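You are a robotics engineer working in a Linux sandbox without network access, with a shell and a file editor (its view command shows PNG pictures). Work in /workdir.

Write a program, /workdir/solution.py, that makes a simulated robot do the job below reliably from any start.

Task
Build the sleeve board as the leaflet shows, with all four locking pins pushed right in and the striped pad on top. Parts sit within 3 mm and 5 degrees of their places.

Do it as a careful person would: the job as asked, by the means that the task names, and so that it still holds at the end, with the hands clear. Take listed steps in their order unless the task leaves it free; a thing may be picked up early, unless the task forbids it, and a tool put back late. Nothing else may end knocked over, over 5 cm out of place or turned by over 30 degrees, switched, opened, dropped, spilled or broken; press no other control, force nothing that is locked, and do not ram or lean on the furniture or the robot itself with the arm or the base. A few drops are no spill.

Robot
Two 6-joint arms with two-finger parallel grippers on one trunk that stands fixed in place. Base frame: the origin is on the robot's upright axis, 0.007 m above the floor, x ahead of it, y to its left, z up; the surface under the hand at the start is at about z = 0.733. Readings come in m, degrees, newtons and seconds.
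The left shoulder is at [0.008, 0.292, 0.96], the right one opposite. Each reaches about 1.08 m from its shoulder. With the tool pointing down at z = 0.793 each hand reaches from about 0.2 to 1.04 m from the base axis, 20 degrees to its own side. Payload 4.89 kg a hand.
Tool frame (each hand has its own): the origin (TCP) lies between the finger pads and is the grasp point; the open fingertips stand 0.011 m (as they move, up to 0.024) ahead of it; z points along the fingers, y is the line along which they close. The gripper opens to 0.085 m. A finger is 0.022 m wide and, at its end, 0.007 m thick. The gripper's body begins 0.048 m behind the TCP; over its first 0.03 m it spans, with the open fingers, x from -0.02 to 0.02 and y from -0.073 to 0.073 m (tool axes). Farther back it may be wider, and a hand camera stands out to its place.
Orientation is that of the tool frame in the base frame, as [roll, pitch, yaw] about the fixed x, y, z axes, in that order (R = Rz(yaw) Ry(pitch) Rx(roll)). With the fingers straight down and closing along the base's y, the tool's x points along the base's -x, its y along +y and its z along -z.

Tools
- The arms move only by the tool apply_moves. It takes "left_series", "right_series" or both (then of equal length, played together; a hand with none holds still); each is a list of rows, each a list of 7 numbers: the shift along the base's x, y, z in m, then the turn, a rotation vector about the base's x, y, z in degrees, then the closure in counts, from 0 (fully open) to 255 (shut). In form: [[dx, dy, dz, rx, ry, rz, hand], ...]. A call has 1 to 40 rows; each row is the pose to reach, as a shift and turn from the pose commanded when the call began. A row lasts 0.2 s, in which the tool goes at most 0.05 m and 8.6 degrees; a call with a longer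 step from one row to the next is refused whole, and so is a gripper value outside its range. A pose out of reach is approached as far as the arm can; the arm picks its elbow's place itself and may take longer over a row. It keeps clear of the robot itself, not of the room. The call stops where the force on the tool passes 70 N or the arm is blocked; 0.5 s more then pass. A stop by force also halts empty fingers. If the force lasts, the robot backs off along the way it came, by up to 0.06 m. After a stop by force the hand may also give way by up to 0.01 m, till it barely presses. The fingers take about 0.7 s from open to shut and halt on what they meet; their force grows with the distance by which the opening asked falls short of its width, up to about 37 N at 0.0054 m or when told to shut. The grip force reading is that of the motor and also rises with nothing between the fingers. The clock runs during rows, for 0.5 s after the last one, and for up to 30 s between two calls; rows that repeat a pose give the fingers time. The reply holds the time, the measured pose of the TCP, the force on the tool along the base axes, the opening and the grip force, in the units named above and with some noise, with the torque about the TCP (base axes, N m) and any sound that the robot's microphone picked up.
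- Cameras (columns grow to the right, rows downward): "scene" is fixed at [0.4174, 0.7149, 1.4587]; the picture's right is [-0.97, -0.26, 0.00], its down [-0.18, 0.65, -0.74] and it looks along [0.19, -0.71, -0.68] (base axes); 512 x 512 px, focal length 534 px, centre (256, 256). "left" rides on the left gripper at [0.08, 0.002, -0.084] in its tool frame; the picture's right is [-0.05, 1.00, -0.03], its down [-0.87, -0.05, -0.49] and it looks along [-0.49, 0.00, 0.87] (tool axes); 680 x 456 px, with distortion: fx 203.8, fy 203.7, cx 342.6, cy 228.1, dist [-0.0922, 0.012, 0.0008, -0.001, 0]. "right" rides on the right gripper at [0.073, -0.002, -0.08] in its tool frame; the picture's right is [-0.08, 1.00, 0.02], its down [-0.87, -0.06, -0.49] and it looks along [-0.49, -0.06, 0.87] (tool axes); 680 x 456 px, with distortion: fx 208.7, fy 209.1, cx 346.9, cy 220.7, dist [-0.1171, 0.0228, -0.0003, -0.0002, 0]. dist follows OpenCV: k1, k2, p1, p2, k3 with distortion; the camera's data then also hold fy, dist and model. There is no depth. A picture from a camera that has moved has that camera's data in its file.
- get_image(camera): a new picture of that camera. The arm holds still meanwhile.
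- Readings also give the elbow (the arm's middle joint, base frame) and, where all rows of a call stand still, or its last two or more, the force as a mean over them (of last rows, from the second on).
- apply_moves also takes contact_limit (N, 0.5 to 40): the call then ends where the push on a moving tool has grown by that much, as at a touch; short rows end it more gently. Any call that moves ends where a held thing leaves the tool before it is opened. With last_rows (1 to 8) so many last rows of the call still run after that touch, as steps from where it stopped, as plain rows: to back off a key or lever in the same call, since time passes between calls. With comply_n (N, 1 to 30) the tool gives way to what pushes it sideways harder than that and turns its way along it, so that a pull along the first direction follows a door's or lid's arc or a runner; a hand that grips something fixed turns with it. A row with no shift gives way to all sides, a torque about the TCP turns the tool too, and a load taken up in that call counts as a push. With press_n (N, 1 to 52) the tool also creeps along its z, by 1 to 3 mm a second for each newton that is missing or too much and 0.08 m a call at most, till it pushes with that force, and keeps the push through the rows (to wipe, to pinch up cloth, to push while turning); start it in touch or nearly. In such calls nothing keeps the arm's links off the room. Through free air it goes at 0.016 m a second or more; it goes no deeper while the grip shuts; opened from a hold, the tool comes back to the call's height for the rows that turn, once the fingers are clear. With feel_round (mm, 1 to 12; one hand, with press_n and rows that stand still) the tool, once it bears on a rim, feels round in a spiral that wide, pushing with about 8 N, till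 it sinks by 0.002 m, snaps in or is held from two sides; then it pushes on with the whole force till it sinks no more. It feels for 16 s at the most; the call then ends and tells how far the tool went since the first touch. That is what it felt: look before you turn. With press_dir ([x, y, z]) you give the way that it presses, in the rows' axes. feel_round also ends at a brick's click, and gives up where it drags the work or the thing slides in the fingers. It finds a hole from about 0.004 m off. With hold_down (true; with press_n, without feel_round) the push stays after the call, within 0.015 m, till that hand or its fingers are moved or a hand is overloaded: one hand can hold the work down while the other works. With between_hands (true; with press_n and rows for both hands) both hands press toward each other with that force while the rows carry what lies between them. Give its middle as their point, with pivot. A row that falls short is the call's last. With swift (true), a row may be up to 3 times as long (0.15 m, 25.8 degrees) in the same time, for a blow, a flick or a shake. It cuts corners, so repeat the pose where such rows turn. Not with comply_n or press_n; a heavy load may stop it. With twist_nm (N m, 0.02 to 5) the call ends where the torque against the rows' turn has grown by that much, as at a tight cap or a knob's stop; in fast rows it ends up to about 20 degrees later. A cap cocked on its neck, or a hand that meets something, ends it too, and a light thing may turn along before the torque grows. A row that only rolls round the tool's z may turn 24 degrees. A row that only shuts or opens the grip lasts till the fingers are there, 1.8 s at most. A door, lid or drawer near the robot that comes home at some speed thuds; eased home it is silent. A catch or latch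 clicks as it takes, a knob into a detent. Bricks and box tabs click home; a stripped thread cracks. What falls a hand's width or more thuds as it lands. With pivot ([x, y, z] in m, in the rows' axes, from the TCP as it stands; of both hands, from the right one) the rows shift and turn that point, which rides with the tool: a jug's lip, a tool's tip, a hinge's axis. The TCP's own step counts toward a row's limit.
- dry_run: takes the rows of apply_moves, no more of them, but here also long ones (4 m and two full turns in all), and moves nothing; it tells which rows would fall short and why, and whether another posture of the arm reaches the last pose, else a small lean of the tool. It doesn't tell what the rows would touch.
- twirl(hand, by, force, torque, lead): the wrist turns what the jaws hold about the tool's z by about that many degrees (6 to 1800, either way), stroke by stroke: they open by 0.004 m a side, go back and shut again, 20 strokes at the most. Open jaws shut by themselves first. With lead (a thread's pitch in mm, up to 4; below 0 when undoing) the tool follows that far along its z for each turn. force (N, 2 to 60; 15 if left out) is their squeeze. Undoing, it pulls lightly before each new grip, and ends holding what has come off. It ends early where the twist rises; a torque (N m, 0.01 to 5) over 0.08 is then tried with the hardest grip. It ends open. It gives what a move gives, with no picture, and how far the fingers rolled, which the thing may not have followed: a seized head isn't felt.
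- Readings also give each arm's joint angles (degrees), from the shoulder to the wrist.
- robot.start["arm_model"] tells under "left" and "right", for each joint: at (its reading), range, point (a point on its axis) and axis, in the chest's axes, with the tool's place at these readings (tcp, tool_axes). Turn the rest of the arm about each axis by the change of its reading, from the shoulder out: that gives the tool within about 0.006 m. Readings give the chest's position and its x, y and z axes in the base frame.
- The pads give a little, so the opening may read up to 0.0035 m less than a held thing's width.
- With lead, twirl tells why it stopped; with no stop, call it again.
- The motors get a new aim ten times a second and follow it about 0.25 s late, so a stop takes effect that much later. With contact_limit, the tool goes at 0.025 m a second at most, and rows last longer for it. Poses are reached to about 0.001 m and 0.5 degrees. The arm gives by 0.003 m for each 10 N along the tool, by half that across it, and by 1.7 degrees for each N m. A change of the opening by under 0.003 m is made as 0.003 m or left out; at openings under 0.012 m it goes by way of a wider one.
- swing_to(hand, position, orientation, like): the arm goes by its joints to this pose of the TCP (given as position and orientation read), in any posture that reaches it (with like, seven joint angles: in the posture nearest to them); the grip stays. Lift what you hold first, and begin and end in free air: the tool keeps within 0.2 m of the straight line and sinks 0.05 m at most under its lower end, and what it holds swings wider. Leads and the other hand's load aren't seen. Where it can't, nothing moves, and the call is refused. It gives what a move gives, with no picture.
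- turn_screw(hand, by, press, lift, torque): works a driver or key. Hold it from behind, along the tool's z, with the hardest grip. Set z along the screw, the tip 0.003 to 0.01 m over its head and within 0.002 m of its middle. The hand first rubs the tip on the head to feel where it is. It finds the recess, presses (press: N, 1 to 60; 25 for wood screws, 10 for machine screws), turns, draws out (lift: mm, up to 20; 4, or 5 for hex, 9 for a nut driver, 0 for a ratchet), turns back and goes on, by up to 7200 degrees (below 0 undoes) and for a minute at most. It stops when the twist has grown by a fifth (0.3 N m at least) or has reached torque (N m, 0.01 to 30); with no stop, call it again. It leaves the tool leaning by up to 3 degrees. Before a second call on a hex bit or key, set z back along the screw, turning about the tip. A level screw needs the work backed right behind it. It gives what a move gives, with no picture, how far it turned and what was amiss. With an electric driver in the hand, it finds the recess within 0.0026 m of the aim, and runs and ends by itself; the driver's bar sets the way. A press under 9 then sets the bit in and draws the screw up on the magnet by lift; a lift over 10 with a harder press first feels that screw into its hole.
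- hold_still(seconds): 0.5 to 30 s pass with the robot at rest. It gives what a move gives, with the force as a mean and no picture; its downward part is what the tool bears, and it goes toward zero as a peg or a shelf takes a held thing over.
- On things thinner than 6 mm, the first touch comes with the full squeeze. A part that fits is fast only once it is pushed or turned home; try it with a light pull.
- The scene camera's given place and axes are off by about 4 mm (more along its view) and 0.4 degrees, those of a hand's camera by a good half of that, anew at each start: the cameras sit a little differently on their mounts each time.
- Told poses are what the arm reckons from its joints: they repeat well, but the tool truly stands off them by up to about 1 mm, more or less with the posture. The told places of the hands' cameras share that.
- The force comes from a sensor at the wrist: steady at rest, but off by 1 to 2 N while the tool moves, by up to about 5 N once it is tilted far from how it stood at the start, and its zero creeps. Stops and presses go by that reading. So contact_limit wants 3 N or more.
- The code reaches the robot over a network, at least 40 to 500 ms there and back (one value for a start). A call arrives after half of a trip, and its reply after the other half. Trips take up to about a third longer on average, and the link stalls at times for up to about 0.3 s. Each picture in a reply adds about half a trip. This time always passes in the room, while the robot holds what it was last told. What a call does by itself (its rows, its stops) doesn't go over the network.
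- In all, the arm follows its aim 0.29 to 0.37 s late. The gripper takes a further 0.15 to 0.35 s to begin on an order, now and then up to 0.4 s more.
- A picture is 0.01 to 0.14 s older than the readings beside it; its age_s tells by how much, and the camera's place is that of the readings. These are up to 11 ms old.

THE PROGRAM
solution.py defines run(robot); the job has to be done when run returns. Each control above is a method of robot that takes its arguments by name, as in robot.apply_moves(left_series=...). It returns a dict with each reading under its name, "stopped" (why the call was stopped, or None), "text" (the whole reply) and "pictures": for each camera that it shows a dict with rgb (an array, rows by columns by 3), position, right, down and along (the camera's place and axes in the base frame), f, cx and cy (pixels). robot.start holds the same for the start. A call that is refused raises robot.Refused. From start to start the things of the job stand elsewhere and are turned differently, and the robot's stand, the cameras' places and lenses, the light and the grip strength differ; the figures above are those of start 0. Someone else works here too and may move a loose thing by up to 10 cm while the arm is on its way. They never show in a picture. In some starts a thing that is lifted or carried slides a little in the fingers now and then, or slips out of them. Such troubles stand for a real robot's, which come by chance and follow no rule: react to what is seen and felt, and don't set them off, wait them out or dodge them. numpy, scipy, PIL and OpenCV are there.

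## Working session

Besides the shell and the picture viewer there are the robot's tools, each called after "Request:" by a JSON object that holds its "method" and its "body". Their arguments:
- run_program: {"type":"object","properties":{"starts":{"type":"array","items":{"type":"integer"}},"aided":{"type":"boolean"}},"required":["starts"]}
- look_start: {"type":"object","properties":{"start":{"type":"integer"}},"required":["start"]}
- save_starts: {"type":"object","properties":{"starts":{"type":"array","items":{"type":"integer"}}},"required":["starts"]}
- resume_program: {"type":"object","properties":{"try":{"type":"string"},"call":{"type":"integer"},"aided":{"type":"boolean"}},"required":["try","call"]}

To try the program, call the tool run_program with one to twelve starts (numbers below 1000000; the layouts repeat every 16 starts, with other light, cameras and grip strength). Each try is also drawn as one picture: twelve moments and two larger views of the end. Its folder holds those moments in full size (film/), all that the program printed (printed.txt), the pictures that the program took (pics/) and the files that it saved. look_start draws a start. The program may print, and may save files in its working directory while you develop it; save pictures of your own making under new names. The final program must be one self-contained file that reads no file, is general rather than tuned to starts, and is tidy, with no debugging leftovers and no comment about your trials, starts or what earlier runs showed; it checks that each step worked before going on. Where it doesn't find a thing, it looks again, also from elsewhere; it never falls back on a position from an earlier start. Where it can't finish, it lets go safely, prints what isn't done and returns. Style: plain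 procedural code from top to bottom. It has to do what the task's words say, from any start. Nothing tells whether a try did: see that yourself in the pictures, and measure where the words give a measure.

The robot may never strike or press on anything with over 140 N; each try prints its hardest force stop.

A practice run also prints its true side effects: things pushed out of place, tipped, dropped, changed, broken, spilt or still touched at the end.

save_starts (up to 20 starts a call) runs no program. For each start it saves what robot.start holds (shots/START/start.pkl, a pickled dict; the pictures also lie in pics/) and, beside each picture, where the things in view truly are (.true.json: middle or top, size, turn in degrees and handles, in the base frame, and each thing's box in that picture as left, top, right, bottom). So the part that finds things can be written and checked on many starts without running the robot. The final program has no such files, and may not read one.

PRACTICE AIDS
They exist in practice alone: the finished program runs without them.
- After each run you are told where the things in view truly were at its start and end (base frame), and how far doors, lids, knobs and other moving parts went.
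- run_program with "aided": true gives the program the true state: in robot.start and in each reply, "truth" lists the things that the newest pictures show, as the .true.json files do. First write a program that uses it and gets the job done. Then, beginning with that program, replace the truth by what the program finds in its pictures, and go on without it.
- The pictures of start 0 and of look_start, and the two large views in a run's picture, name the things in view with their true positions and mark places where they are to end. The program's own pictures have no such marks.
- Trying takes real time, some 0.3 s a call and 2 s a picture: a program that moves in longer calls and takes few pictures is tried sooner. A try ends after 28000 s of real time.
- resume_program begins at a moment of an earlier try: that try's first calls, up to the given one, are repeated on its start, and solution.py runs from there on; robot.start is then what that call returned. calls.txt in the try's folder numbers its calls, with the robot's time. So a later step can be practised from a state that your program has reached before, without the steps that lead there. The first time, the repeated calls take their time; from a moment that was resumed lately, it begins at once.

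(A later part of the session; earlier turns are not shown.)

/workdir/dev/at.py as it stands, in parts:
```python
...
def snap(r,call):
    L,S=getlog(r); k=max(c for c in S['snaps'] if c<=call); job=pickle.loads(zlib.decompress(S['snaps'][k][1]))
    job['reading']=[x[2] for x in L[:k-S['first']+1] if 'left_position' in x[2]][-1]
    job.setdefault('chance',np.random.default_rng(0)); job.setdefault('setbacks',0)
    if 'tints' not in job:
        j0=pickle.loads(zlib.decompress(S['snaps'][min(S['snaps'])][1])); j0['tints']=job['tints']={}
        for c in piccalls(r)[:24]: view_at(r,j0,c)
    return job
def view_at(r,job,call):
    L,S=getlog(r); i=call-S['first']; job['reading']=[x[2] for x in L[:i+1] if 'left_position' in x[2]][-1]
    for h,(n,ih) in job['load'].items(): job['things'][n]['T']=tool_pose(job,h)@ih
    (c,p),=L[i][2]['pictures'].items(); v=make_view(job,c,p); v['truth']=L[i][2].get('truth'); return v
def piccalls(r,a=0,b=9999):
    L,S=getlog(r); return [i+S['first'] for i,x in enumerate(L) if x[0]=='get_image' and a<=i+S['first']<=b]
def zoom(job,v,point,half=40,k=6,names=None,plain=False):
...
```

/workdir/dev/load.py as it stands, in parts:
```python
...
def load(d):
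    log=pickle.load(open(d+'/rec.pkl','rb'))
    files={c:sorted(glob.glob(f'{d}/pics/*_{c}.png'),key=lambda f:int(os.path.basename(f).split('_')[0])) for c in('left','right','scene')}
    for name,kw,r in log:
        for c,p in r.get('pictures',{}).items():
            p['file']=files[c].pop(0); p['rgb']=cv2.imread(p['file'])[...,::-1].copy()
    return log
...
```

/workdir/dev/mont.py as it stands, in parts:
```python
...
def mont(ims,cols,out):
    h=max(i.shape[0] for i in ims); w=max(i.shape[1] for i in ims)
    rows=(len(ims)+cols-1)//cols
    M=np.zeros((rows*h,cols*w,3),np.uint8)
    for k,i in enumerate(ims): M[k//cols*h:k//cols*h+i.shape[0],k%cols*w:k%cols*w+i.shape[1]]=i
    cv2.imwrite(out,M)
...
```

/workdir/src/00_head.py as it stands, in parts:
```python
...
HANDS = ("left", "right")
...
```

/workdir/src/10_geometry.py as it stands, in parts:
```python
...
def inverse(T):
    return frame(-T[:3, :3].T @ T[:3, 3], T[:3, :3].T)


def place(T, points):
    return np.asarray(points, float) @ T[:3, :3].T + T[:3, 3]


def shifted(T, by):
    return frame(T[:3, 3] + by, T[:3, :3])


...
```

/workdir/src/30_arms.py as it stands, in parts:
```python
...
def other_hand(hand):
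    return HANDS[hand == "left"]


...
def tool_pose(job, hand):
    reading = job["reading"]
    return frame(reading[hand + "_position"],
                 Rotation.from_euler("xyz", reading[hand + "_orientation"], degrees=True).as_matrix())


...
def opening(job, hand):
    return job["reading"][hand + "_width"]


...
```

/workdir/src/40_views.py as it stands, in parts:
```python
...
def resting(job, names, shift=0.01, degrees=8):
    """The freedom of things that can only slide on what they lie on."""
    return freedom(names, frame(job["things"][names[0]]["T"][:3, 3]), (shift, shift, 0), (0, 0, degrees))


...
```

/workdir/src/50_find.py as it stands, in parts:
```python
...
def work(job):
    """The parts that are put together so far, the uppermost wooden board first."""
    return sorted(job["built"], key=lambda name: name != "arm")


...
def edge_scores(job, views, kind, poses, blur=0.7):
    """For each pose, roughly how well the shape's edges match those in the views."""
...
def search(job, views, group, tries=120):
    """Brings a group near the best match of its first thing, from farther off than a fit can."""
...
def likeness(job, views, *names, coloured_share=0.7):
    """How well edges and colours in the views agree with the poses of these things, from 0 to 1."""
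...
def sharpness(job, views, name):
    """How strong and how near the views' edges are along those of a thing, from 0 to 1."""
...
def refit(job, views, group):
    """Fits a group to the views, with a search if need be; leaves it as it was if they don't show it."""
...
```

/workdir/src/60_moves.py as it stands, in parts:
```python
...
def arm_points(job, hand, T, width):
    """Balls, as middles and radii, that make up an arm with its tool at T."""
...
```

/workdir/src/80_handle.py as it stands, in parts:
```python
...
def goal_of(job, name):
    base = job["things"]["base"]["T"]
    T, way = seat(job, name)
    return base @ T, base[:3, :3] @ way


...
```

```bash
cd /workdir && cat src/40_views.py; cat dev/at.py dev/traces.py; sed -n 30,50p dev/t1.py
```

```text
# ---------------------------------------------------------------- pictures

def camera_pose(job, view):
    """Where the camera truly was: its told place, corrected by the measured error of its mount."""
    error = job["mount"][view["hand"]] + view["error"]
    return view["told"] @ frame(error[:3], Rotation.from_rotvec(error[3:]).as_matrix())


def to_pixels(view, q):
    """Pixels of points in the camera's frame, and whether they lie in the picture."""
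    lens = view["lens"]
    depth = np.maximum(q[..., 2], np.hypot(q[..., 0], q[..., 1]) / 3 + 1e-6)
    x, y = q[..., 0] / depth, q[..., 1] / depth
    k1, k2, p1, p2, k3 = lens["dist"]
    r = x * x + y * y
    gain = 1 + r * (k1 + r * (k2 + r * k3))
    u = lens["f"] * (x * gain + 2 * p1 * x * y + p2 * (r + 2 * x * x)) + lens["cx"] - 0.5
    v = lens["fy"] * (y * gain + p1 * (r + 2 * y * y) + 2 * p2 * x * y) + lens["cy"] - 0.5
    rows, columns = lens["rgb"].shape[:2]
    return np.stack([u, v], -1), (r < 4) & (u > 6) & (u < columns - 7) & (v > 6) & (v < rows - 7)


def project(job, view, points):
    """Pixels of points in the base frame, and whether the picture shows them past the fingers."""
    pixels, inside = to_pixels(view, place(inverse(camera_pose(job, view)), points))
    return pixels, inside & (pixel_values(view["free"], pixels) > 0)


def pixel_values(image, pixels):
    at = np.clip(np.rint(pixels).astype(int), 0, np.array(image.shape[1::-1]) - 1)
    return image[at[..., 1], at[..., 0]]


def outline_mask(view, pieces):
    """The pixels that convex pieces, given in the camera's frame, cover."""
    mask = np.zeros(view["lens"]["rgb"].shape[:2], np.uint8)
    for piece in pieces:
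        if len(piece) <= 12:
            piece = ((piece[:, None] + piece[None]) / 2).reshape(-1, 3)
        piece = piece[piece[:, 2] > 0]
        if len(piece) > 2:
            pixels = np.rint(to_pixels(view, piece)[0]).astype(np.int32)
            cv2.fillConvexPoly(mask, cv2.convexHull(pixels), 1)
    return mask


def mask_fingers(job, view):
    T = inverse(camera_pose(job, view)) @ view["tool"]
    fingers = outline_mask(view, [place(T, piece) for piece in hand_pieces(view["width"])])
    margin = 7 if view["hand"] in job["calibrated"] else 21
    other_arm = outline_mask(view, [place(inverse(camera_pose(job, view)), piece) for piece in view["other_arm"]])
    view["free"] = 1 - (other_arm | cv2.dilate(fingers, cv2.getStructuringElement(cv2.MORPH_ELLIPSE, (margin,) * 2)))
    return fingers


def known_tint(job, view, what, samples, guess):
    """The tint that the table or the wood has for this camera, from its first views of it."""
    known = job["tints"].setdefault((view["hand"], what), [])
    if len(samples) > 100 and len(known) < 12:
        known.append(np.median(samples, 0))
    return np.median(known or [guess], 0)


def colour_classes(job, view, rgb, fingers):
    """Masks of table, wood, pin heads and stripes, told apart by the tints of table and base board."""
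    logs = np.log(cv2.GaussianBlur(rgb, (0, 0), 0.8) + 2)
    tint = logs[..., [0, 2]] - logs[..., [1]]
    grey = np.median(tint[fingers], 0)
    spots = box(np.arange(0.3, 0.9, 0.01), np.arange(-0.55, 0.55, 0.01), (job["table"],))
    pixels, shown = project(job, view, spots)
    samples = pixel_values(tint, pixels[shown])
    red, blue = (samples - grey).T
    green = known_tint(job, view, "table", samples[(red < 0.05) & (red + blue < -0.08)], grey - 0.2)
    on_base = "base" in job["things"] and silhouette(job, view, job["things"]["base"])
    brown = known_tint(job, view, "wood", tint[on_base & (view["free"] > 0)], green + (0.52, -0.2)) - green
    red, blue = (tint - green).transpose(2, 0, 1)
    warmth = (red - blue) / (brown[0] - brown[1])
    redder = red - brown[0] + 0.3 * (blue - brown[1])
    return dict(table=(red < 0.12) & (red > -0.35) & (abs(blue) < 0.15) & (red + blue < 0.2),
                wood=(red > 0.3 * brown[0]) & (warmth > 0.31) & (redder < 0.4),
                stripes=cv2.blur(np.float32((red + blue > 0.17) & (warmth < 0.41)), (3, 3)) > 0.5,
                red=redder > 0.35)


def edge_maps(rgb):
    """Edge directions as doubled angles, near 0 on plain areas, at several blurs."""
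    smooth = cv2.GaussianBlur(rgb, (0, 0), 0.7)
    gv, gu = np.gradient(smooth, axis=(0, 1))
    doubled = np.dstack([(gu * gu - gv * gv).sum(2), 2 * (gu * gv).sum(2)])
    power = (gu * gu + gv * gv).sum(2)
    doubled /= (0.5 * power + 0.5 * cv2.dilate(power, np.ones((3, 3))) + 25)[..., None]
    return {blur: np.rint(40 * blur * cv2.GaussianBlur(doubled, (0, 0), blur)).astype(np.int8) for blur in (0.7, 1.5, 3)}


def interpret(job, view):
    """Adds the masks and edge maps to a view."""
    rgb = view["lens"]["rgb"].astype(np.float32)
    fingers = cv2.erode(mask_fingers(job, view), np.ones((45, 45), np.uint8)) > 0
    colours = colour_classes(job, view, rgb, fingers)
    red, stripes = (cv2.GaussianBlur(np.float32(colours[name]), (0, 0), 0.8) for name in ("red", "stripes"))
    smooth = cv2.blur(rgb, (3, 1))
    view["grain"] = np.median(np.linalg.norm(smooth[2:] - smooth[:-2], axis=2)[view["free"][1:-1] > 0])
    view.update(colours=colours, light=np.dstack([rgb ** 2, 150 ** 2 * red]).astype(np.uint16),
                edges=edge_maps(np.dstack([rgb, 150 * red])), pad_edges=edge_maps(np.dstack([50 * stripes] * 2)))
    return view


def make_view(job, hand, picture):
    u, _, vt = np.linalg.svd(np.array([picture["right"], picture["down"], picture["along"]]).T)
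    return interpret(job, dict(hand=hand, lens=picture, told=frame(picture["position"], u @ vt), error=np.zeros(6),
                               tool=tool_pose(job, hand), width=opening(job, hand),
                               other_arm=arm_pieces(job, other_hand(hand))))


def take_view(job, hand):
    return make_view(job, hand, job["robot"].get_image(camera=hand)["pictures"][hand])


# ---------------------------------------------------------------- fitting shapes to edges

def hidden_by(job, thing, eye, points):
    """Which points the thing hides from the eye."""
    shape, T = SHAPES[thing["kind"]], inverse(thing["T"])
    eye, points = place(T, eye) / job["scale"], place(T, points) / job["scale"]
    hidden = np.zeros(len(points), bool)
    near = np.linalg.norm(np.cross(unit(points - eye), eye), axis=1) < shape["radius"]
    for solid in shape["solids"] if near.any() else ():
        a = solid[:, :3] @ eye + solid[:, 3] + 3e-4
        b = points[near] @ solid[:, :3].T + solid[:, 3] + 3e-4
        t = a / np.where(abs(a - b) < 1e-12, 1e-12, a - b)
        hidden[near] |= np.where(b < a, t, 0).max(1).clip(0) < np.where(b > a, t, 1).min(1).clip(None, 1)
    return hidden


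def visible_edges(job, view, name):
    """Samples on those edges of a thing that this view should show, and the edges' directions."""
    thing = job["things"][name]
    shape, T = SHAPES[thing["kind"]], thing["T"]
    eye = camera_pose(job, view)[:3, 3]
    points = place(T, shape["points"] * job["scale"])
    toward = unit(eye - points) @ T[:3, :3]
    low, high = np.sort([(toward * shape[n]).sum(1) for n in ("n1", "n2")], 0)
    shown = np.where(shape["sharp"], (high > 0.2) & ((low < 0) | (low > 0.15)), low * high < 0)
    index = np.flatnonzero(shown & project(job, view, points)[1])
    for other in job["things"].values():
        if (thing["kind"], other["kind"]) != ("pin", "rest"):
            index = index[~hidden_by(job, other, eye, points[index])]
    return points[index], shape["along"][index] @ T[:3, :3].T


def edge_normals(job, view, points, along):
    pixels = project(job, view, points)[0]
    tangent = project(job, view, points + 1e-4 * along)[0] - pixels
    return pixels, unit(tangent)[:, ::-1] * (-1, 1)


def edge_offsets(view, pixels, normals, span):
    """How far along its normal each sample lies from the picture's edge, and that edge's contrast."""
    steps = np.arange(-span - 1.5, span + 1.6, 0.5)
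    profile = 0
    for aside in (-1, 0, 1):
        at = pixels + aside * normals[:, ::-1] * (-1, 1)
        at = (at[:, None] + normals[:, None] * steps[:, None]).astype(np.float32)
        profile = profile + cv2.remap(view["light"], at, None, cv2.INTER_CUBIC).clip(1) / 3
    slope = np.linalg.norm(profile[:, 3:] - profile[:, :-3], axis=2)
    contrast = np.linalg.norm(np.sqrt(profile[:, 4:-1]) - np.sqrt(profile[:, 1:-4]), axis=2)
    steps = steps[1:-4] + 0.75
    contrast *= (slope[:, 1:-1] >= slope[:, :-2]) & (slope[:, 1:-1] > slope[:, 2:])
    best = (np.sqrt(contrast) * np.exp(-0.5 * (steps / span) ** 2)).argmax(1)
    rows = np.arange(len(best))
    before, peak, after = (slope[rows, best + k] for k in range(3))
    fraction = (before - after) / np.minimum(before - 2 * peak + after, -1e-6)
    return steps[best] + 0.25 * fraction.clip(-1, 1), contrast[rows, best]


def freedom(names, pivot, shift, degrees):
    """Things that move as one in a fit, by about so much along and about the axes of the pivot."""
    return dict(names=names, pivot=pivot, moved=np.zeros(6),
                spread=np.r_[np.broadcast_to(shift, 3), np.radians(np.broadcast_to(degrees, 3))] + 1e-7)


def resting(job, names, shift=0.01, degrees=8):
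    """The freedom of things that can only slide on what they lie on."""
    return freedom(names, frame(job["things"][names[0]]["T"][:3, 3]), (shift, shift, 0), (0, 0, degrees))


def move_things(job, names, change):
    for name in names:
        T = change @ job["things"][name]["T"]
        job["things"][name]["T"] = frame(T[:3, 3], Rotation.from_matrix(T[:3, :3]).as_matrix())


def fit(job, views, groups, spans=(6, 4, 3, 2, 2), calibrate=False):
    """Moves the groups of things till their edges lie on those in the views.

    With calibrate, the cameras' mounts, the kit's scale and the table's height are fitted too."""
    first_view, first_mount = 6 * len(groups), 6 * (len(groups) + len(views))
    loose = 1.0 if calibrate else 1e-5
    wobble = np.repeat([5e-4, 1e-3], 3) * (1.0 if len(views) > 1 else 1e-3)
    spread = np.concatenate([group["spread"] for group in groups] + [wobble] * len(views)
                            + [loose * np.repeat([0.004, 0.005], 3)] * 2 + [loose * np.array([0.1, 0.03])])
    for view in views:
        view["error"] = np.zeros(6)
    for span in spans:
        state = np.concatenate([group["moved"] for group in groups] + [view["error"] for view in views]
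                               + [job["mount"][hand] * calibrate for hand in HANDS] + [np.zeros(2)])
        H, b = np.diag(spread ** -2.0), -state / spread ** 2
        for (v, view), (g, group) in itertools.product(enumerate(views), enumerate(groups)):
            for name in group["names"]:
                points, along = visible_edges(job, view, name)
                if len(points) < 3:
                    continue
                pixels, normals = edge_normals(job, view, points, along)
                offsets, contrast = edge_offsets(view, pixels, normals, span)
                nudged = project(job, view, points + 1e-5 * np.eye(3)[:, None])[0]
                gain = ((nudged - pixels) * normals).sum(2).T / 1e-5

                def effect(T):
                    return np.c_[gain @ T[:3, :3], np.cross(points - T[:3, 3], gain) @ T[:3, :3]]

                foot = np.r_[job["things"][name]["T"][:2, 3], job["table"]]
                by_camera = -effect(camera_pose(job, view))
                J = np.c_[effect(group["pivot"]), by_camera, by_camera,
                          (gain * (points - foot)).sum(1), gain[:, 2]]
                starts = 6 * g, first_view + 6 * v, first_mount + 6 * HANDS.index(view["hand"])
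                columns = np.r_[np.add.outer(starts, np.arange(6)).ravel(), -2, -1]
                weight = (np.clip(contrast / 12 - 0.35, 0, 1) / ((0.25 * span) ** 2 + 1.5 * offsets ** 2)
                          * np.minimum(np.linalg.norm(gain, axis=1) / 1200, 1))
                H[np.ix_(columns, columns)] += J.T @ (J * weight[:, None])
                b[columns] += J.T @ (weight * offsets)
        step = spread * np.linalg.solve(H * np.outer(spread, spread), b * spread)
        steps = iter(step[:-2].reshape(-1, 6))
        for group, change in zip(groups, steps):
            pivot = group["pivot"] @ frame(change[:3], Rotation.from_rotvec(change[3:]).as_matrix())
            move_things(job, group["names"], pivot @ inverse(group["pivot"]))
            group.update(pivot=pivot, moved=group["moved"] + change)
        for view, change in zip(views, steps):
            view["error"] = view["error"] + change
        if calibrate:
            for hand, change in zip(HANDS, steps):
                job["mount"][hand] = job["mount"][hand] + change
            for thing in job["things"].values():
                thing["T"] = shifted(thing["T"], Z * (step[-1] + step[-2] * (thing["T"][2, 3] - job["table"])))
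            job["scale"] *= 1 + step[-2]
            job["table"] += step[-1]


from t1 import *
import t1, zlib
t1.say=say=lambda *a: print(*a)
t1._snap=lambda *a: None
def diff(A,B):
    D=inverse(A)@B; return '%s %s'%(D[:3,3]*1000,rotvec(D[:3,:3]))
t1.diff=diff
_c={}
def rundir(r): return sorted(glob.glob('/workdir/runs/'+r+('' if 'start' in r else '*')))[-1]
def getlog(r):
    d=rundir(r)
    if d not in _c: _c.clear(); _c[d]=(load(d),pickle.load(open(d+'/snaps.pkl','rb')))
    return _c[d]
def snap(r,call):
    L,S=getlog(r); k=max(c for c in S['snaps'] if c<=call); job=pickle.loads(zlib.decompress(S['snaps'][k][1]))
    job['reading']=[x[2] for x in L[:k-S['first']+1] if 'left_position' in x[2]][-1]
    job.setdefault('chance',np.random.default_rng(0)); job.setdefault('setbacks',0)
    if 'tints' not in job:
        j0=pickle.loads(zlib.decompress(S['snaps'][min(S['snaps'])][1])); j0['tints']=job['tints']={}
        for c in piccalls(r)[:24]: view_at(r,j0,c)
    return job
def view_at(r,job,call):
    L,S=getlog(r); i=call-S['first']; job['reading']=[x[2] for x in L[:i+1] if 'left_position' in x[2]][-1]
    for h,(n,ih) in job['load'].items(): job['things'][n]['T']=tool_pose(job,h)@ih
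    (c,p),=L[i][2]['pictures'].items(); v=make_view(job,c,p); v['truth']=L[i][2].get('truth'); return v
def piccalls(r,a=0,b=9999):
    L,S=getlog(r); return [i+S['first'] for i,x in enumerate(L) if x[0]=='get_image' and a<=i+S['first']<=b]
def zoom(job,v,point,half=40,k=6,names=None,plain=False):
    px=project(job,v,np.array(point))[0]; u0,v0=np.rint(px).astype(int)-half
    M=np.float32([[k,0,-k*u0+(k-1)/2],[0,k,-k*v0+(k-1)/2]]); im=cv2.warpAffine(v['lens']['rgb'][...,::-1].copy(),M,(2*half*k,)*2,flags=cv2.INTER_CUBIC)
    im=np.clip(255*(im/255.)**.75,0,255).astype(np.uint8)
    for n in () if plain else names or job['things']:
        p,a=visible_edges(job,v,n)
        if len(p):
            px,nr=edge_normals(job,v,p,a); o,c=edge_offsets(v,px,nr,3)
            for q,b,cc in zip(px,o,c): cv2.circle(im,tuple(np.rint(M@np.r_[q,1]).astype(int)),1 if k>2 else 0,(0,255,0) if abs(b)<1 and cc>7 else (255,0,255),-1)
    return im[::-1,::-1].copy()
def parts(job,v,n):
    th=job['things'][n]; p,a=visible_edges(job,v,n); o,c=edge_offsets(v,*edge_normals(job,v,p,a),3) if len(p) else (np.zeros(0),)*2; sh=silhouette(job,v,th,slice(1 if th['kind']=='pin' else None))&(v['free']>0)
    return len(p),round(float(np.mean((abs(o)<1)&(c>7))),2),int(sh.sum()),round(float(v['colours'][COLOUR.get(th['kind'],'wood')][sh].mean()),2)
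for _f in ('mount','secure'): _trace(_f, True)
_CASES = []
_take_view, _refit = take_view, refit
def take_view(job, hand):
    view = _take_view(job, hand); view['call'] = _FIRST + len(REC.log) - 1; return view
def refit(job, views, group, *a, **k):
    keep = copy.deepcopy({k: job[k] for k in ('things', 'load', 'built')}); g = copy.deepcopy(group)
    r = _refit(job, views, group, *a, **k)
    _CASES.append((keep, [v.get('call') for v in views], g, job['things'][group['names'][0]]['T'], r)); return r
_refit_held, _find, _look_for = refit_held, find, look_for
def refit_held(job, views, hand):
    keep = copy.deepcopy({k: job[k] for k in ('things', 'load', 'built')}); n = job['load'][hand][0]
    g = freedom([n], tool_pose(job, hand) @ frame((0, 0, 0.012)), (0.004, 0.0003, 0.004), (0.4, 6, 0.4))
    r = _refit_held(job, views, hand)
    _CASES.append((keep, [v.get('call') for v in views], g, job['things'][n]['T'], r)); return r
_FINDS = []
def find(job, views, name, fallen=False):
    if fallen:
        _FINDS.append((name, [v.get('call') for v in views], _zlib.compress(_pickle.dumps({k: v for k, v in job.items() if k not in ('robot', 'reading')}))))
        _pickle.dump(_FINDS, open('finds.pkl', 'wb'))
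    return _find(job, views, name, fallen)
    cs,_=cv2.findContours(cv2.resize(v['free'],None,fx=k,fy=k),cv2.RETR_LIST,cv2.CHAIN_APPROX_NONE); cv2.drawContours(im,cs,-1,(255,128,0),1)
    for n in names or job['things']:
        p,a=visible_edges(job,v,n)
        if len(p):
            px,nr=edge_normals(job,v,p,a); o,c=edge_offsets(v,px,nr,3)
            for q,b,cc in zip(px,o,c): im[int((q[1]+.5)*k),int((q[0]+.5)*k)]=(0,255,0) if abs(b)<1 and cc>7 else (255,0,255)
    return im[::-1,::-1].copy()
if __name__=='__main__':
  for s in (0,2,3,4,5,7,8,9):
    job,views,tr=setup(f'runs/006_start{s}')
    b=[t for t in tr if t['name']=='base board'][0]; job['scale']=s0=b['size'][0]/.38; job['table']=z0=b['foot_top_z'][0]
    job['things']=truth_things(tr,s0)
    fit(job,views,[resting(job,[n],1e-5,.01) for n in job['things']],(6,4,3,2,2),True)
    print(s,'ds',round(job['scale']/s0-1,4),'dz',round((job['table']-z0)*1000,1),job['mount']['left'][:3]*1000,job['mount']['right'][:3]*1000,*[f'{n}:{edge_support(job,views,n):.2f}' for n in job['things'] if n[-1] not in '123'])
    for h in HANDS:
        out=[]
        for n in ('base','arm','post','dowel0','pin0','holder','rest','pad','table'):
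            vals=[]
            for v in views:
                if v['hand']!=h: continue
                th=job['things'].get('base' if n=='table' else n)
```

```bash
cd /workdir/dev && export OPENBLAS_NUM_THREADS=1 && python3 - <<'E'
from at import *
t1._check=lambda *a:None
r='037_start165'; job=snap(r,239); cs=piccalls(r,240,252); print(cs); V=[view_at(r,job,c) for c in cs]
refit(job,V[2:4],resting(job,[n for n in work(job) if n!='dowel 2']))
goal,way=goal_of(job,'dowel 2')
for vs in (V[:2],V[2:4],V[4:]):
  o=[]
  for out in range(0,13):
    job['things']['dowel 2']['T']=shifted(goal,out*.001*Z); o.append((edge_scores(job,vs,'dowel',[job['things']['dowel 2']['T']],1.5)[0],100*likeness(job,vs,'dowel 2',coloured_share=.3),100*sharpness(job,vs,'dowel 2')))
  print(np.array(o).T.round().astype(int))
job['things']['dowel 2']['T']=shifted(goal,.007*Z)
ims=[zoom(job,v,goal[:3,3]+.01*Z,22,5,['dowel 2'],p) for p in (True,False) for v in V]
mont(ims,len(V),'/tmp/a.png')
E
```

```text
[240, 241, 244, 246, 248, 250, 252]
   refit arm 2 [np.float64(0.95)] [-0.75  0.05 -0.  ] [ 0.   -0.    0.02]
[[ 9 10 11 12 13 14 14 15 14 13 12 11 10]
 [36 39 46 51 68 69 78 72 57 49 43 43 44]
 [53 63 70 76 79 81 87 86 83 75 75 71 66]]
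[[ 1  3  4  5  6  7  8  9  9 10 10 10  9]
 [45 50 47 59 49 57 88 82 52 58 52 39 51]
 [70 73 74 78 77 76 91 90 70 71 67 59 67]]
[[ 4  5  5  6  8  9 10 11 10  9  7  6  5]
 [56 50 42 52 53 71 81 70 58 47 39 41 42]
 [72 70 66 71 76 83 87 86 76 68 61 59 59]]
```

View /tmp/a.png

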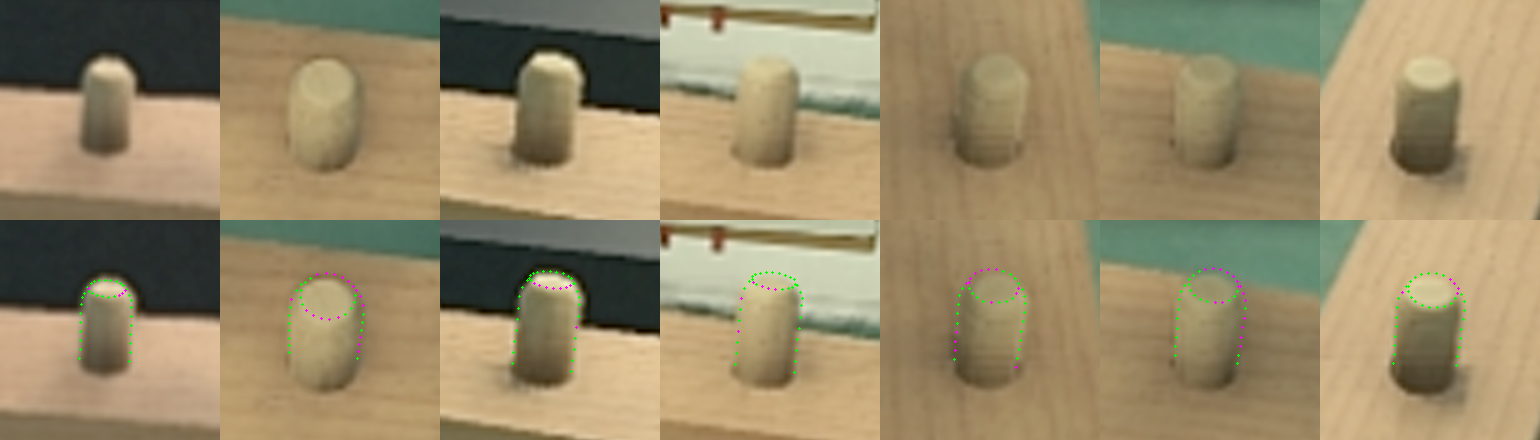

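```bash
cd /workdir/dev && tail -n +148 ../runs/037_start165/trace.txt | grep -v "ERR\|>> \|refit arm\|SETB" | cut -c1-120 | sed 's/np.float64//g'; echo; grep -B7 -A9 "SETB" ../runs/037_start170/trace.txt | cut -c1-130 | sed 's/np.float64//g'; echo; grep -A16 ">> mount pad" ../runs/037_start164/trace.txt | cut -c1-130 | sed 's/np.float64//g' | head -24
```

```text
326    found dowel 2 13 [704.4 317.9 743.6] [-57.3  -0.   -0. ]
326   move dowel 2 left [ 0.9  0.  -0.5] [620.  310.  750.2]
328    refit dowel 2 1 [(0.52), (0.46)] [ 0.  -0.1 -1.5] [-2.1 -0.  -0. ]
356    found dowel 2 13 [719.5 -84.5 743.6] [-57.3   0.    0. ]
356   move dowel 2 right [0.5 0.  0.9] [ 520.  -110.   750.2]
358    refit dowel 2 1 [(0.4), (0.39)] [-0.  -0.9  1. ] [ 6. -0. -0.]
430    found dowel 2 13 [705.1 320.3 743.6] [-57.3   0.    0. ]
430   move dowel 2 left [ 0.7 -0.   0.7] [620.  330.  750.2]
432    refit dowel 2 1 [(0.43), (0.38)] [0.  0.1 1. ] [-3.2  0.   0. ]
460    found dowel 2 13 [720.8 -89.  743.6] [-57.3  -0.    0. ]
460   move dowel 2 right [0.7 0.  0.7] [ 520.  -110.   750.2]
462    refit dowel 2 1 [(0.46), (0.39)] [-0.  -0.8 -1.8] [ 2.9  0.  -0. ]
512    found dowel 2 13 [706.7 318.9 743.6] [-57.3  -0.   -0. ]
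512   move dowel 2 left [ 0.5 -0.   0.9] [620.  310.  750.2]
514    refit dowel 2 1 [(0.44), (0.37)] [ 0.  -0.3 -0.5] [-3.7 -0.  -0. ]
542    found dowel 2 13 [ 722.1 -104.3  743.6] [-57.3  -0.   -0. ]
542   move dowel 2 right [ 0.5 -0.   0.9] [ 520.  -110.   750.2]
544    refit dowel 2 1 [(0.42), (0.43)] [ 0.  -1.3  8.1] [ 5.6  0.  -0. ]
572    found dowel 2 13 [702.7 299.7 743.6] [-57.3  -0.   -0. ]
572   move dowel 2 left [0.5 0.  0.9] [620.  310.  750.2]
574    refit dowel 2 1 [(0.52), (0.37)] [-0. -0.  1.] [-2.6 -0.  -0. ]
581    found dowel 2 3 [644.8 732.  743.6] [-57.3  -0.   -0. ]

140    out arm [95.1  0.3 85.1  0.3]
140    secure arm -> None
140 >> mount pin 3
140   plan right [1.  0.  0.1]
140    ERR pin 3 [1.3 2.7 0.2] -84 90
142    refit pin 3 1 [(0.86)] [ 0.  -1.4 -0.7] [-1.5 -0.   0. ]
144    width 0.01638 0.0389 [-0.2  0.3  0.5]
146 SETBACK the fingers missed pin 3
146 >> mount pin 3
153    refit arm 3 [(0.94)] [0.6 0.2 0. ] [-0.   0.   0.2]
153    found pin 3 3 [ 365.1 -315.3  766.2] [-57.3  -0.    0. ]
153   plan right [ 1.  0. -0.]
155    refit pin 3 1 [(0.81), (0.81)] [-0.  -0.2 -1.2] [ 0.  0. -0.]
158    width 0.01638 0.0158 [-0.5  0.5  0.3]
164    held pin 3 2 [71.  69.3 62.4 68.  67.9] [-0.6  0.1 -1.6] [0.  0.2 0. ]
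164    refit arm 2 [(0.9)] [-1.3 -0.7 -0. ] [ 0.  0. -0.]
168    bear left [-3.6 -5.1 47.7] 0.1203 45
--
248    refit arm 2 [(0.89)] [0.1 0.  0. ] [-0.  0. -0.]
248    out dowel 2 [45.3  0.9 48.8  8.7]
248    ERR dowel 2 [-0.3 -0.2 -6.4] -73 1
254    refit arm 3 [(0.94)] [-0.3  0.4  0. ] [ 0.  -0.  -0.1]
276    refit arm 13 [(0.91)] [-0.2 -0.2  0. ] [-0.  0.  0.]
298    refit arm 13 [(0.92)] [0.1 0.  0. ] [ 0.  0. -0.]
320    refit arm 13 [(0.9)] [0. 0. 0.] [-0. -0.  0.]
320 SETBACK dowel 2 is nowhere to be seen
320 >> mount dowel 2
320    mount dowel 2 -> None
320 >> secure dowel 2
322    refit arm 2 [(0.9)] [-0.  -0.1  0. ] [-0. -0.  0.]
322    out dowel 2 [36.4 -0.1 68.4  4.3]
322    ERR dowel 2 [-0.1  0.2 -6.4] -73 1
327    refit arm 2 [(0.9)] [ 0.2 -0.2  0. ] [-0.  0.  0.]
327    refit arm 2 [(0.89)] [ 0. -0.  0.] [ 0.  0. -0.]
327    out dowel 2 [40.6  0.7 80.3  5.7]

274 >> mount pad
274 SETBACK no hand can take pad
274 >> mount pad
280    refit arm 3 [(0.88)] [-0.1 -0.9 -0. ] [ 0.   0.  -0.3]
280    found pad 3 [980.5 -48.2 746.7] [-0.   0.  57.3]
286 SETBACK no hand can take pad
286 >> mount pad
292    refit arm 3 [(0.87)] [ 0.3 -0.   0. ] [-0.  -0.   0.1]
292    found pad 3 [929.9 -49.8 746.7] [-0.  -0.  57.3]
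292   plan left [ 0.5 -0.  -0.9]
295    refit pad 1 [(0.98)] [-0.1 -0.  -0. ] [ 0.   0.  -0.1]
298    width 0.05221 0.0524 [-0.4  0.7  0.7]
303    held pad 2 [88.2 85.2 80.2] [-0.2  0.1  0.4] [-1.9  0.   0.1]
303    refit arm 2 [(0.89)] [-0.4  0.3  0. ] [-0.  -0.   0.2]
304    at [-0.3 -0.1 17.3] F [-0.8 -0.2 -2. ] ['contact_limit'] 
308    at [-0.7 -1.   1.2] F [-1.3  0.1  0.9] [] 
310    mount pad -> None
310 >> secure pad
312    refit arm 2 [(0.83), (0.78)] [-0.7 -0.1 -0. ] [ 0.  0. -0.]
312    out pad [76.  -0.2 66.2 -0. ]
316    bear left [-4.9  0.9 51. ] 0.6935 0
322    bear left [ 0.2 -3.9 49.2] -1.106 0
326    secure pad -> None
```

```bash
cd /workdir/dev && export OPENBLAS_NUM_THREADS=1 && python3 - <<'E'
import pickle,glob,re,numpy as np
L=pickle.load(open('../runs/037_start170/rec.pkl','rb'))
for i in (141,143,144,156,157): print(i,L[i][2]['text'][:330].replace('\n',' '),L[i][2]['right_position'],L[i][2]['right_joint angles'])
seen={}
for d in sorted(glob.glob('../runs/0[23]*/rec.pkl')):
    for i,(n,k,r) in enumerate(pickle.load(open(d,'rb'))):
        m=re.search(r'.*(out of reach|fell short|short).*',r.get('text',''))
        if m and n=='apply_moves' and 'blocked' not in (r.get('stopped') or ''):
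            h=[x for x in k if x.endswith('series')][0][:-7]
            seen.setdefault(re.sub(r'[-\d.]+','#',m[0])[:260],[]).append((d[8:-8],i,h,np.round(r[h+'_position'],2).tolist(),np.round(r[h+'_joint angles']).astype(int).tolist()))
for k,v in seen.items():
    print(len(v),k)
    for x in v[-5:]: print('     ',*x)
E
cat finds.py
```

```text
141 clock: 375.0 left_position: [0.3986, 0.0525, 0.9284] left_orientation: [-179.9, -0.1, 92.1] left_force: [-0.4, -0.1, -1.3] left_ft_torque: [0.0, -0.07, 0.0] left_width: 0.0683 left_grasp_force: 0.0 left_joint angles: [31.8, 7.0, 0.0, 115.6, 122.5, 90.1, -56.0] left_elbow: [0.1001, 0.3871, 1.3818] right_position: [0.3254, -0.3135 [0.3254, -0.3135, 0.8294] [-7.0, -15.4, 0.0, 157.2, 146.8, 89.0, -12.3]
143 clock: 377.4 left_position: [0.3985, 0.0525, 0.9284] left_orientation: [-179.9, -0.1, 92.1] left_force: [-0.4, -0.9, -0.3] left_ft_torque: [0.1, -0.06, -0.01] left_width: 0.0683 left_grasp_force: 0.0 left_joint angles: [31.8, 7.0, 0.0, 115.6, 122.5, 90.1, -56.0] left_elbow: [0.1001, 0.3871, 1.3818] right_position: [0.3271, -0.31 [0.3271, -0.3151, 0.814] [-7.4, -10.7, 0.0, 158.3, 152.5, 88.9, -13.8]
144 clock: 379.1 left_position: [0.3984, 0.0525, 0.9285] left_orientation: [-179.9, -0.1, 92.1] left_force: [-0.3, 0.0, -0.7] left_ft_torque: [-0.03, -0.06, -0.02] left_width: 0.0683 left_grasp_force: 0.1 left_joint angles: [31.8, 7.0, 0.0, 115.6, 122.5, 90.1, -56.0] left_elbow: [0.1001, 0.3871, 1.3818] right_position: [0.3284, -0.3 [0.3284, -0.3146, 0.7925] [-7.2, -3.3, 0.0, 159.7, 161.3, 89.0, -13.7]
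156 clock: 411.4 left_position: [0.4296, 0.42, 1.1386] left_orientation: [-179.9, 0.3, 179.6] left_force: [-0.6, 1.1, -0.4] left_ft_torque: [-0.2, -0.07, -0.01] left_width: 0.0683 left_grasp_force: 0.0 left_joint angles: [-21.4, -20.4, 0.0, 107.2, 87.0, 89.8, -21.8] left_elbow: [-0.0749, 0.359, 1.358] right_position: [0.3305, -0.316 [0.3305, -0.3163, 0.8141] [-6.5, -8.6, 0.0, 154.3, 145.7, 90.1, -11.7]
157 clock: 413.4 left_position: [0.4296, 0.42, 1.1386] left_orientation: [-179.9, 0.3, 179.6] left_force: [-0.7, 0.3, -0.6] left_ft_torque: [-0.07, -0.09, -0.01] left_width: 0.0683 left_grasp_force: 0.1 left_joint angles: [-21.4, -20.4, 0.0, 107.2, 87.0, 89.8, -21.7] left_elbow: [-0.0749, 0.359, 1.358] right_position: [0.3303, -0.31 [0.3303, -0.3154, 0.7845] [-6.3, -0.1, 0.0, 156.3, 156.2, 90.1, -11.5]
29 right hand out of reach, approached as far as the arm can: row # (row #: the arm would meet the other arm; short by # m and # degrees)
      031_start57 142 right [0.53, -0.02, 0.76] [29, 35, 0, 110, 154, 93, 20]
      031_start57 143 right [0.53, -0.02, 0.76] [29, 35, 0, 110, 154, 93, 20]
      032_start144 223 right [0.64, -0.17, 0.9] [11, 25, 0, 96, 122, 90, 8]
      037_start164 119 right [0.68, 0.11, 0.78] [33, 53, 0, 72, 138, 98, 30]
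      037_start170 65 right [0.28, 0.15, 1.19] [69, 4, 0, 97, 135, 122, 39]
3 left hand out of reach, approached as far as the arm can: row # (row #: the arm would meet the other arm; short by # m and # degrees)
      023_start1 108 left [0.52, 0.18, 0.92] [24, 31, 0, 85, 77, 115, -27]
      023_start4 81 left [0.8, 0.28, 0.92] [1, 41, 0, 66, 103, 92, -39]
      032_start148 83 left [0.8, 0.28, 0.92] [1, 40, 0, 66, 104, 92, -38]
3 left hand out of reach, approached as far as the arm can: row # (row #: the arm would meet the robot's body; short by # m and # degrees)
      024_start26 87 left [0.31, 0.42, 0.94] [-44, -50, 0, 149, 103, 81, -62]
      033_start148 7 left [0.56, 0.4, 1.2] [10, -4, 0, 116, 154, 146, 43]
      033_start149 7 left [0.56, 0.4, 1.2] [10, -4, 0, 117, 155, 146, 42]
5 right hand out of reach, approached as far as the arm can: row # (row #: the arm would meet the robot's body; short by # m and # degrees)
      031_start57 378 right [0.65, -0.16, 0.9] [11, 27, 0, 94, 122, 90, 1]
      032_start144 224 right [0.64, -0.17, 0.9] [11, 25, 0, 96, 122, 90, 8]
      033_start148 11 right [0.56, -0.4, 1.2] [10, -4, 0, 116, 154, 146, 43]
      033_start149 11 right [0.56, -0.4, 1.2] [10, -4, 0, 117, 155, 146, 42]
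      037_start170 144 right [0.33, -0.31, 0.79] [-7, -3, 0, 160, 161, 89, -14]
"""finds.py run[:i,j] ...: replays recorded searches for fallen parts"""
from at import *
import time
t1.say=lambda *a:None
def recorded(r,only=None):
    f=rundir(r)+'/finds.pkl'
    for i,(name,calls,blob) in enumerate(pickle.load(open(f,'rb')) if os.path.exists(f) else ()):
        if only and i not in only or not name.startswith(os.environ.get('K','')) or len(calls)>int(os.environ.get('MAXV',99)): continue
        job=pickle.loads(zlib.decompress(blob)); yield i,name,calls,job,[view_at(r,job,c) for c in calls]
def truth_of(job,vs,name):
    k=name.split()[0]; others=[middle_of(job,n) for n,t in job['things'].items() if t['kind']==k and n!=name]
    ts=[t for v in vs for t in v['truth'] or () if KIND.get(t['name'])==k and all(np.linalg.norm(m-t['centre'])>.012 for m in others)]
    return ts
if __name__=='__main__':
  ims=[]
  for a in sys.argv[1:]:
    r,_,only=os.path.basename(a).partition(':')
    for i,name,calls,job,vs in recorded(r,only and eval(only+',')):
        t0=time.time(); ts=truth_of(job,vs,name); ok=find(job,vs,name,True); o=[r[9:],i,name,calls[-1],len(vs),'%ds'%(time.time()-t0)]
        if ok:
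            th=job['things'][name]; c=SHAPES[th['kind']]['corners']; m=place(th['T'],(c.min(0)+c.max(0))/2*job['scale']); cl=views_of(job,vs,th,3); t=min(ts,key=lambda t:np.linalg.norm(m-t['centre']),default=None)
            o+=['%.2f %.2f'%(likeness(job,cl,name),sharpness(job,cl,name)),'err',t and ((m-t['centre'])*1000).round(),'tilt',t and t['tilt'],round(angle_between(th['T'][:3,2],Z))]
        else: o+=['NOT FOUND',ts[:1] and (ts[0]['centre'],ts[0]['tilt'])]; m=np.array(ts[0]['centre']) if ts else job['lost'][name]; cl=views_of(job,vs,dict(kind="dowel",T=frame(m)),3)
        print(*o,flush=True); h=int(os.environ.get('H',33))
        ims.append(np.hstack([zoom(job,v,m,h,99//h,plain=not ok) for v in ((cl or vs)*3)[:3]]))
  ims+=[ims[0]*0]*(len(ims)%2); cv2.imwrite('/workdir/v/a.png',np.vstack([np.hstack(ims[i:i+2]) for i in range(0,len(ims),2)]))
```

```bash
cd /workdir/dev && export OPENBLAS_NUM_THREADS=1 && cat > short.py <<'E'
"""short.py GLOB: rows that fell short, with my own room between the arms"""
from at import *
import re
for d in sorted(glob.glob('../runs/'+sys.argv[1]+'*/rec.pkl')):
    L=pickle.load(open(d,'rb')); job=dict(shoulder={h:np.array(L[0][2]['arm_model'][h]['point'][0])+L[0][2]['chest position'] for h in HANDS}) if 'arm_model' in L[0][2] else None
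    for i,(n,k,r) in enumerate(L):
        m=re.search(r'out of reach.*?: (rows? .*)',r.get('text',''))
        if m and job and n=='apply_moves' and 'blocked' not in (r.get('stopped') or ''):
            h=[x for x in k if x.endswith('series')][0][:-7]; job['reading']=r; o=other_hand(h)
            a,ar=arm_points(job,h,tool_pose(job,h),opening(job,h)); b,br=arm_points(job,o,tool_pose(job,o),opening(job,o)); D=cdist(a,b)-ar[:,None]-br; p,q=np.unravel_index(D.argmin(),D.shape)
            w=lambda p,a,ar,hh: 'link%d'%((p-len(a)+30)//6) if ar[p] else (place(inverse(tool_pose(job,hh)),a[p])*100).round().astype(int)
            sh=re.findall(r'meet the (\w+).*?short by ([\d.]+)',m[1])
            print(d[8:-8],i,h,len(k[h+'_series']),m[1].split(' (')[0][-12:],sh[-1:],k.get('contact_limit',''),'room %.0f'%(D.min()*1000),w(p,a,ar,h),w(q,b,br,o),(r['stopped'] or '')[:17])
E
python3 short.py '0[23][1279]' | tail -42
```

```text
021_start11 94 right 4 row 2 [('other', '0.025')]  room 6 [ -6   1 -12] [ 1 -3 -2] 
021_start11 119 right 4 row 2 [('other', '0.02')]  room 3 [ -6   1 -12] [ 0  3 -2] 
021_start13 91 right 4 row 2 [('other', '0.024')]  room 14 [ -6   1 -12] [ 1 -3 -2] 
021_start13 113 right 4 row 2 [('other', '0.021')]  room 16 [ -6   1 -12] [ 1 -3 -2] 
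021_start14 105 right 4 row 2 [('other', '0.022')]  room 9 [ -6   1 -12] [ 0  3 -2] 
021_start14 128 right 4 row 2 [('other', '0.008')]  room 8 link3 link2 
021_start15 91 right 4 row 1 [('other', '0.008')]  room 14 [ -6   1 -12] [ 1 -3 -2] 
021_start15 114 right 4 row 1 [('other', '0.007')]  room 14 [ -6   1 -12] [ 1 -3 -2] 
027_start66 103 right 4 row 2 [('other', '0.018')]  room 7 [ -6   1 -12] [ 1 -3 -2] 
027_start66 125 right 4 row 3 [('other', '0.011')]  room 5 link3 link2 
029_start109 94 right 4 row 2 [('other', '0.022')]  room 12 [ -6   1 -12] [ 1 -3 -2] 
029_start109 117 right 4 row 2 [('other', '0.023')]  room 17 [ -6   1 -12] [ 1 -2 -1] 
029_start110 125 right 4 row 2 [('other', '0.021')]  room 10 [ -6   1 -12] [ 0  3 -2] 
029_start110 149 right 4 row 2 [('other', '0.01')]  room 8 link3 link2 
029_start111 121 right 4 row 1 [('other', '0.008')]  room 12 [ -6   1 -12] [ 1 -3 -2] 
029_start111 143 right 4 row 1 [('other', '0.007')]  room 14 [ -6   1 -12] [ 1 -3 -2] 
031_start131 136 right 4 row 1 [('other', '0.007')]  room 11 [ -6  -2 -14] [ 2 -3 -5] 
031_start57 141 right 39 row 19 [('other', '0.003')] 9 room 24 link3 link2 
031_start57 142 right 24 row 2 [('other', '0.004')] 12 room 24 link3 link2 
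031_start57 143 right 24 row 2 [('other', '0.004')] 15 room 24 link3 link2 
031_start57 378 right 8 row 1 [('robot', '0.0')]  room 34 link0 link3 
032_start144 223 right 14 row 11 [('other', '0.003')] 9 room 30 link0 link3 
032_start144 224 right 8 row 1 [('robot', '0.0')]  room 30 link0 link3 
032_start148 83 left 30 row 9 [('other', '0.005')]  room 38 link0 link3 
037_start164 119 right 4 row 2 [('other', '0.022')]  room 14 link3 link2 
037_start170 65 right 25 row 6 [('other', '0.014')]  room 29 [ 1  7 -9] link0 
037_start170 144 right 4 row 3 [('robot', '0.009')] 8 room 257 link3 [-6 -2 -8] 
```

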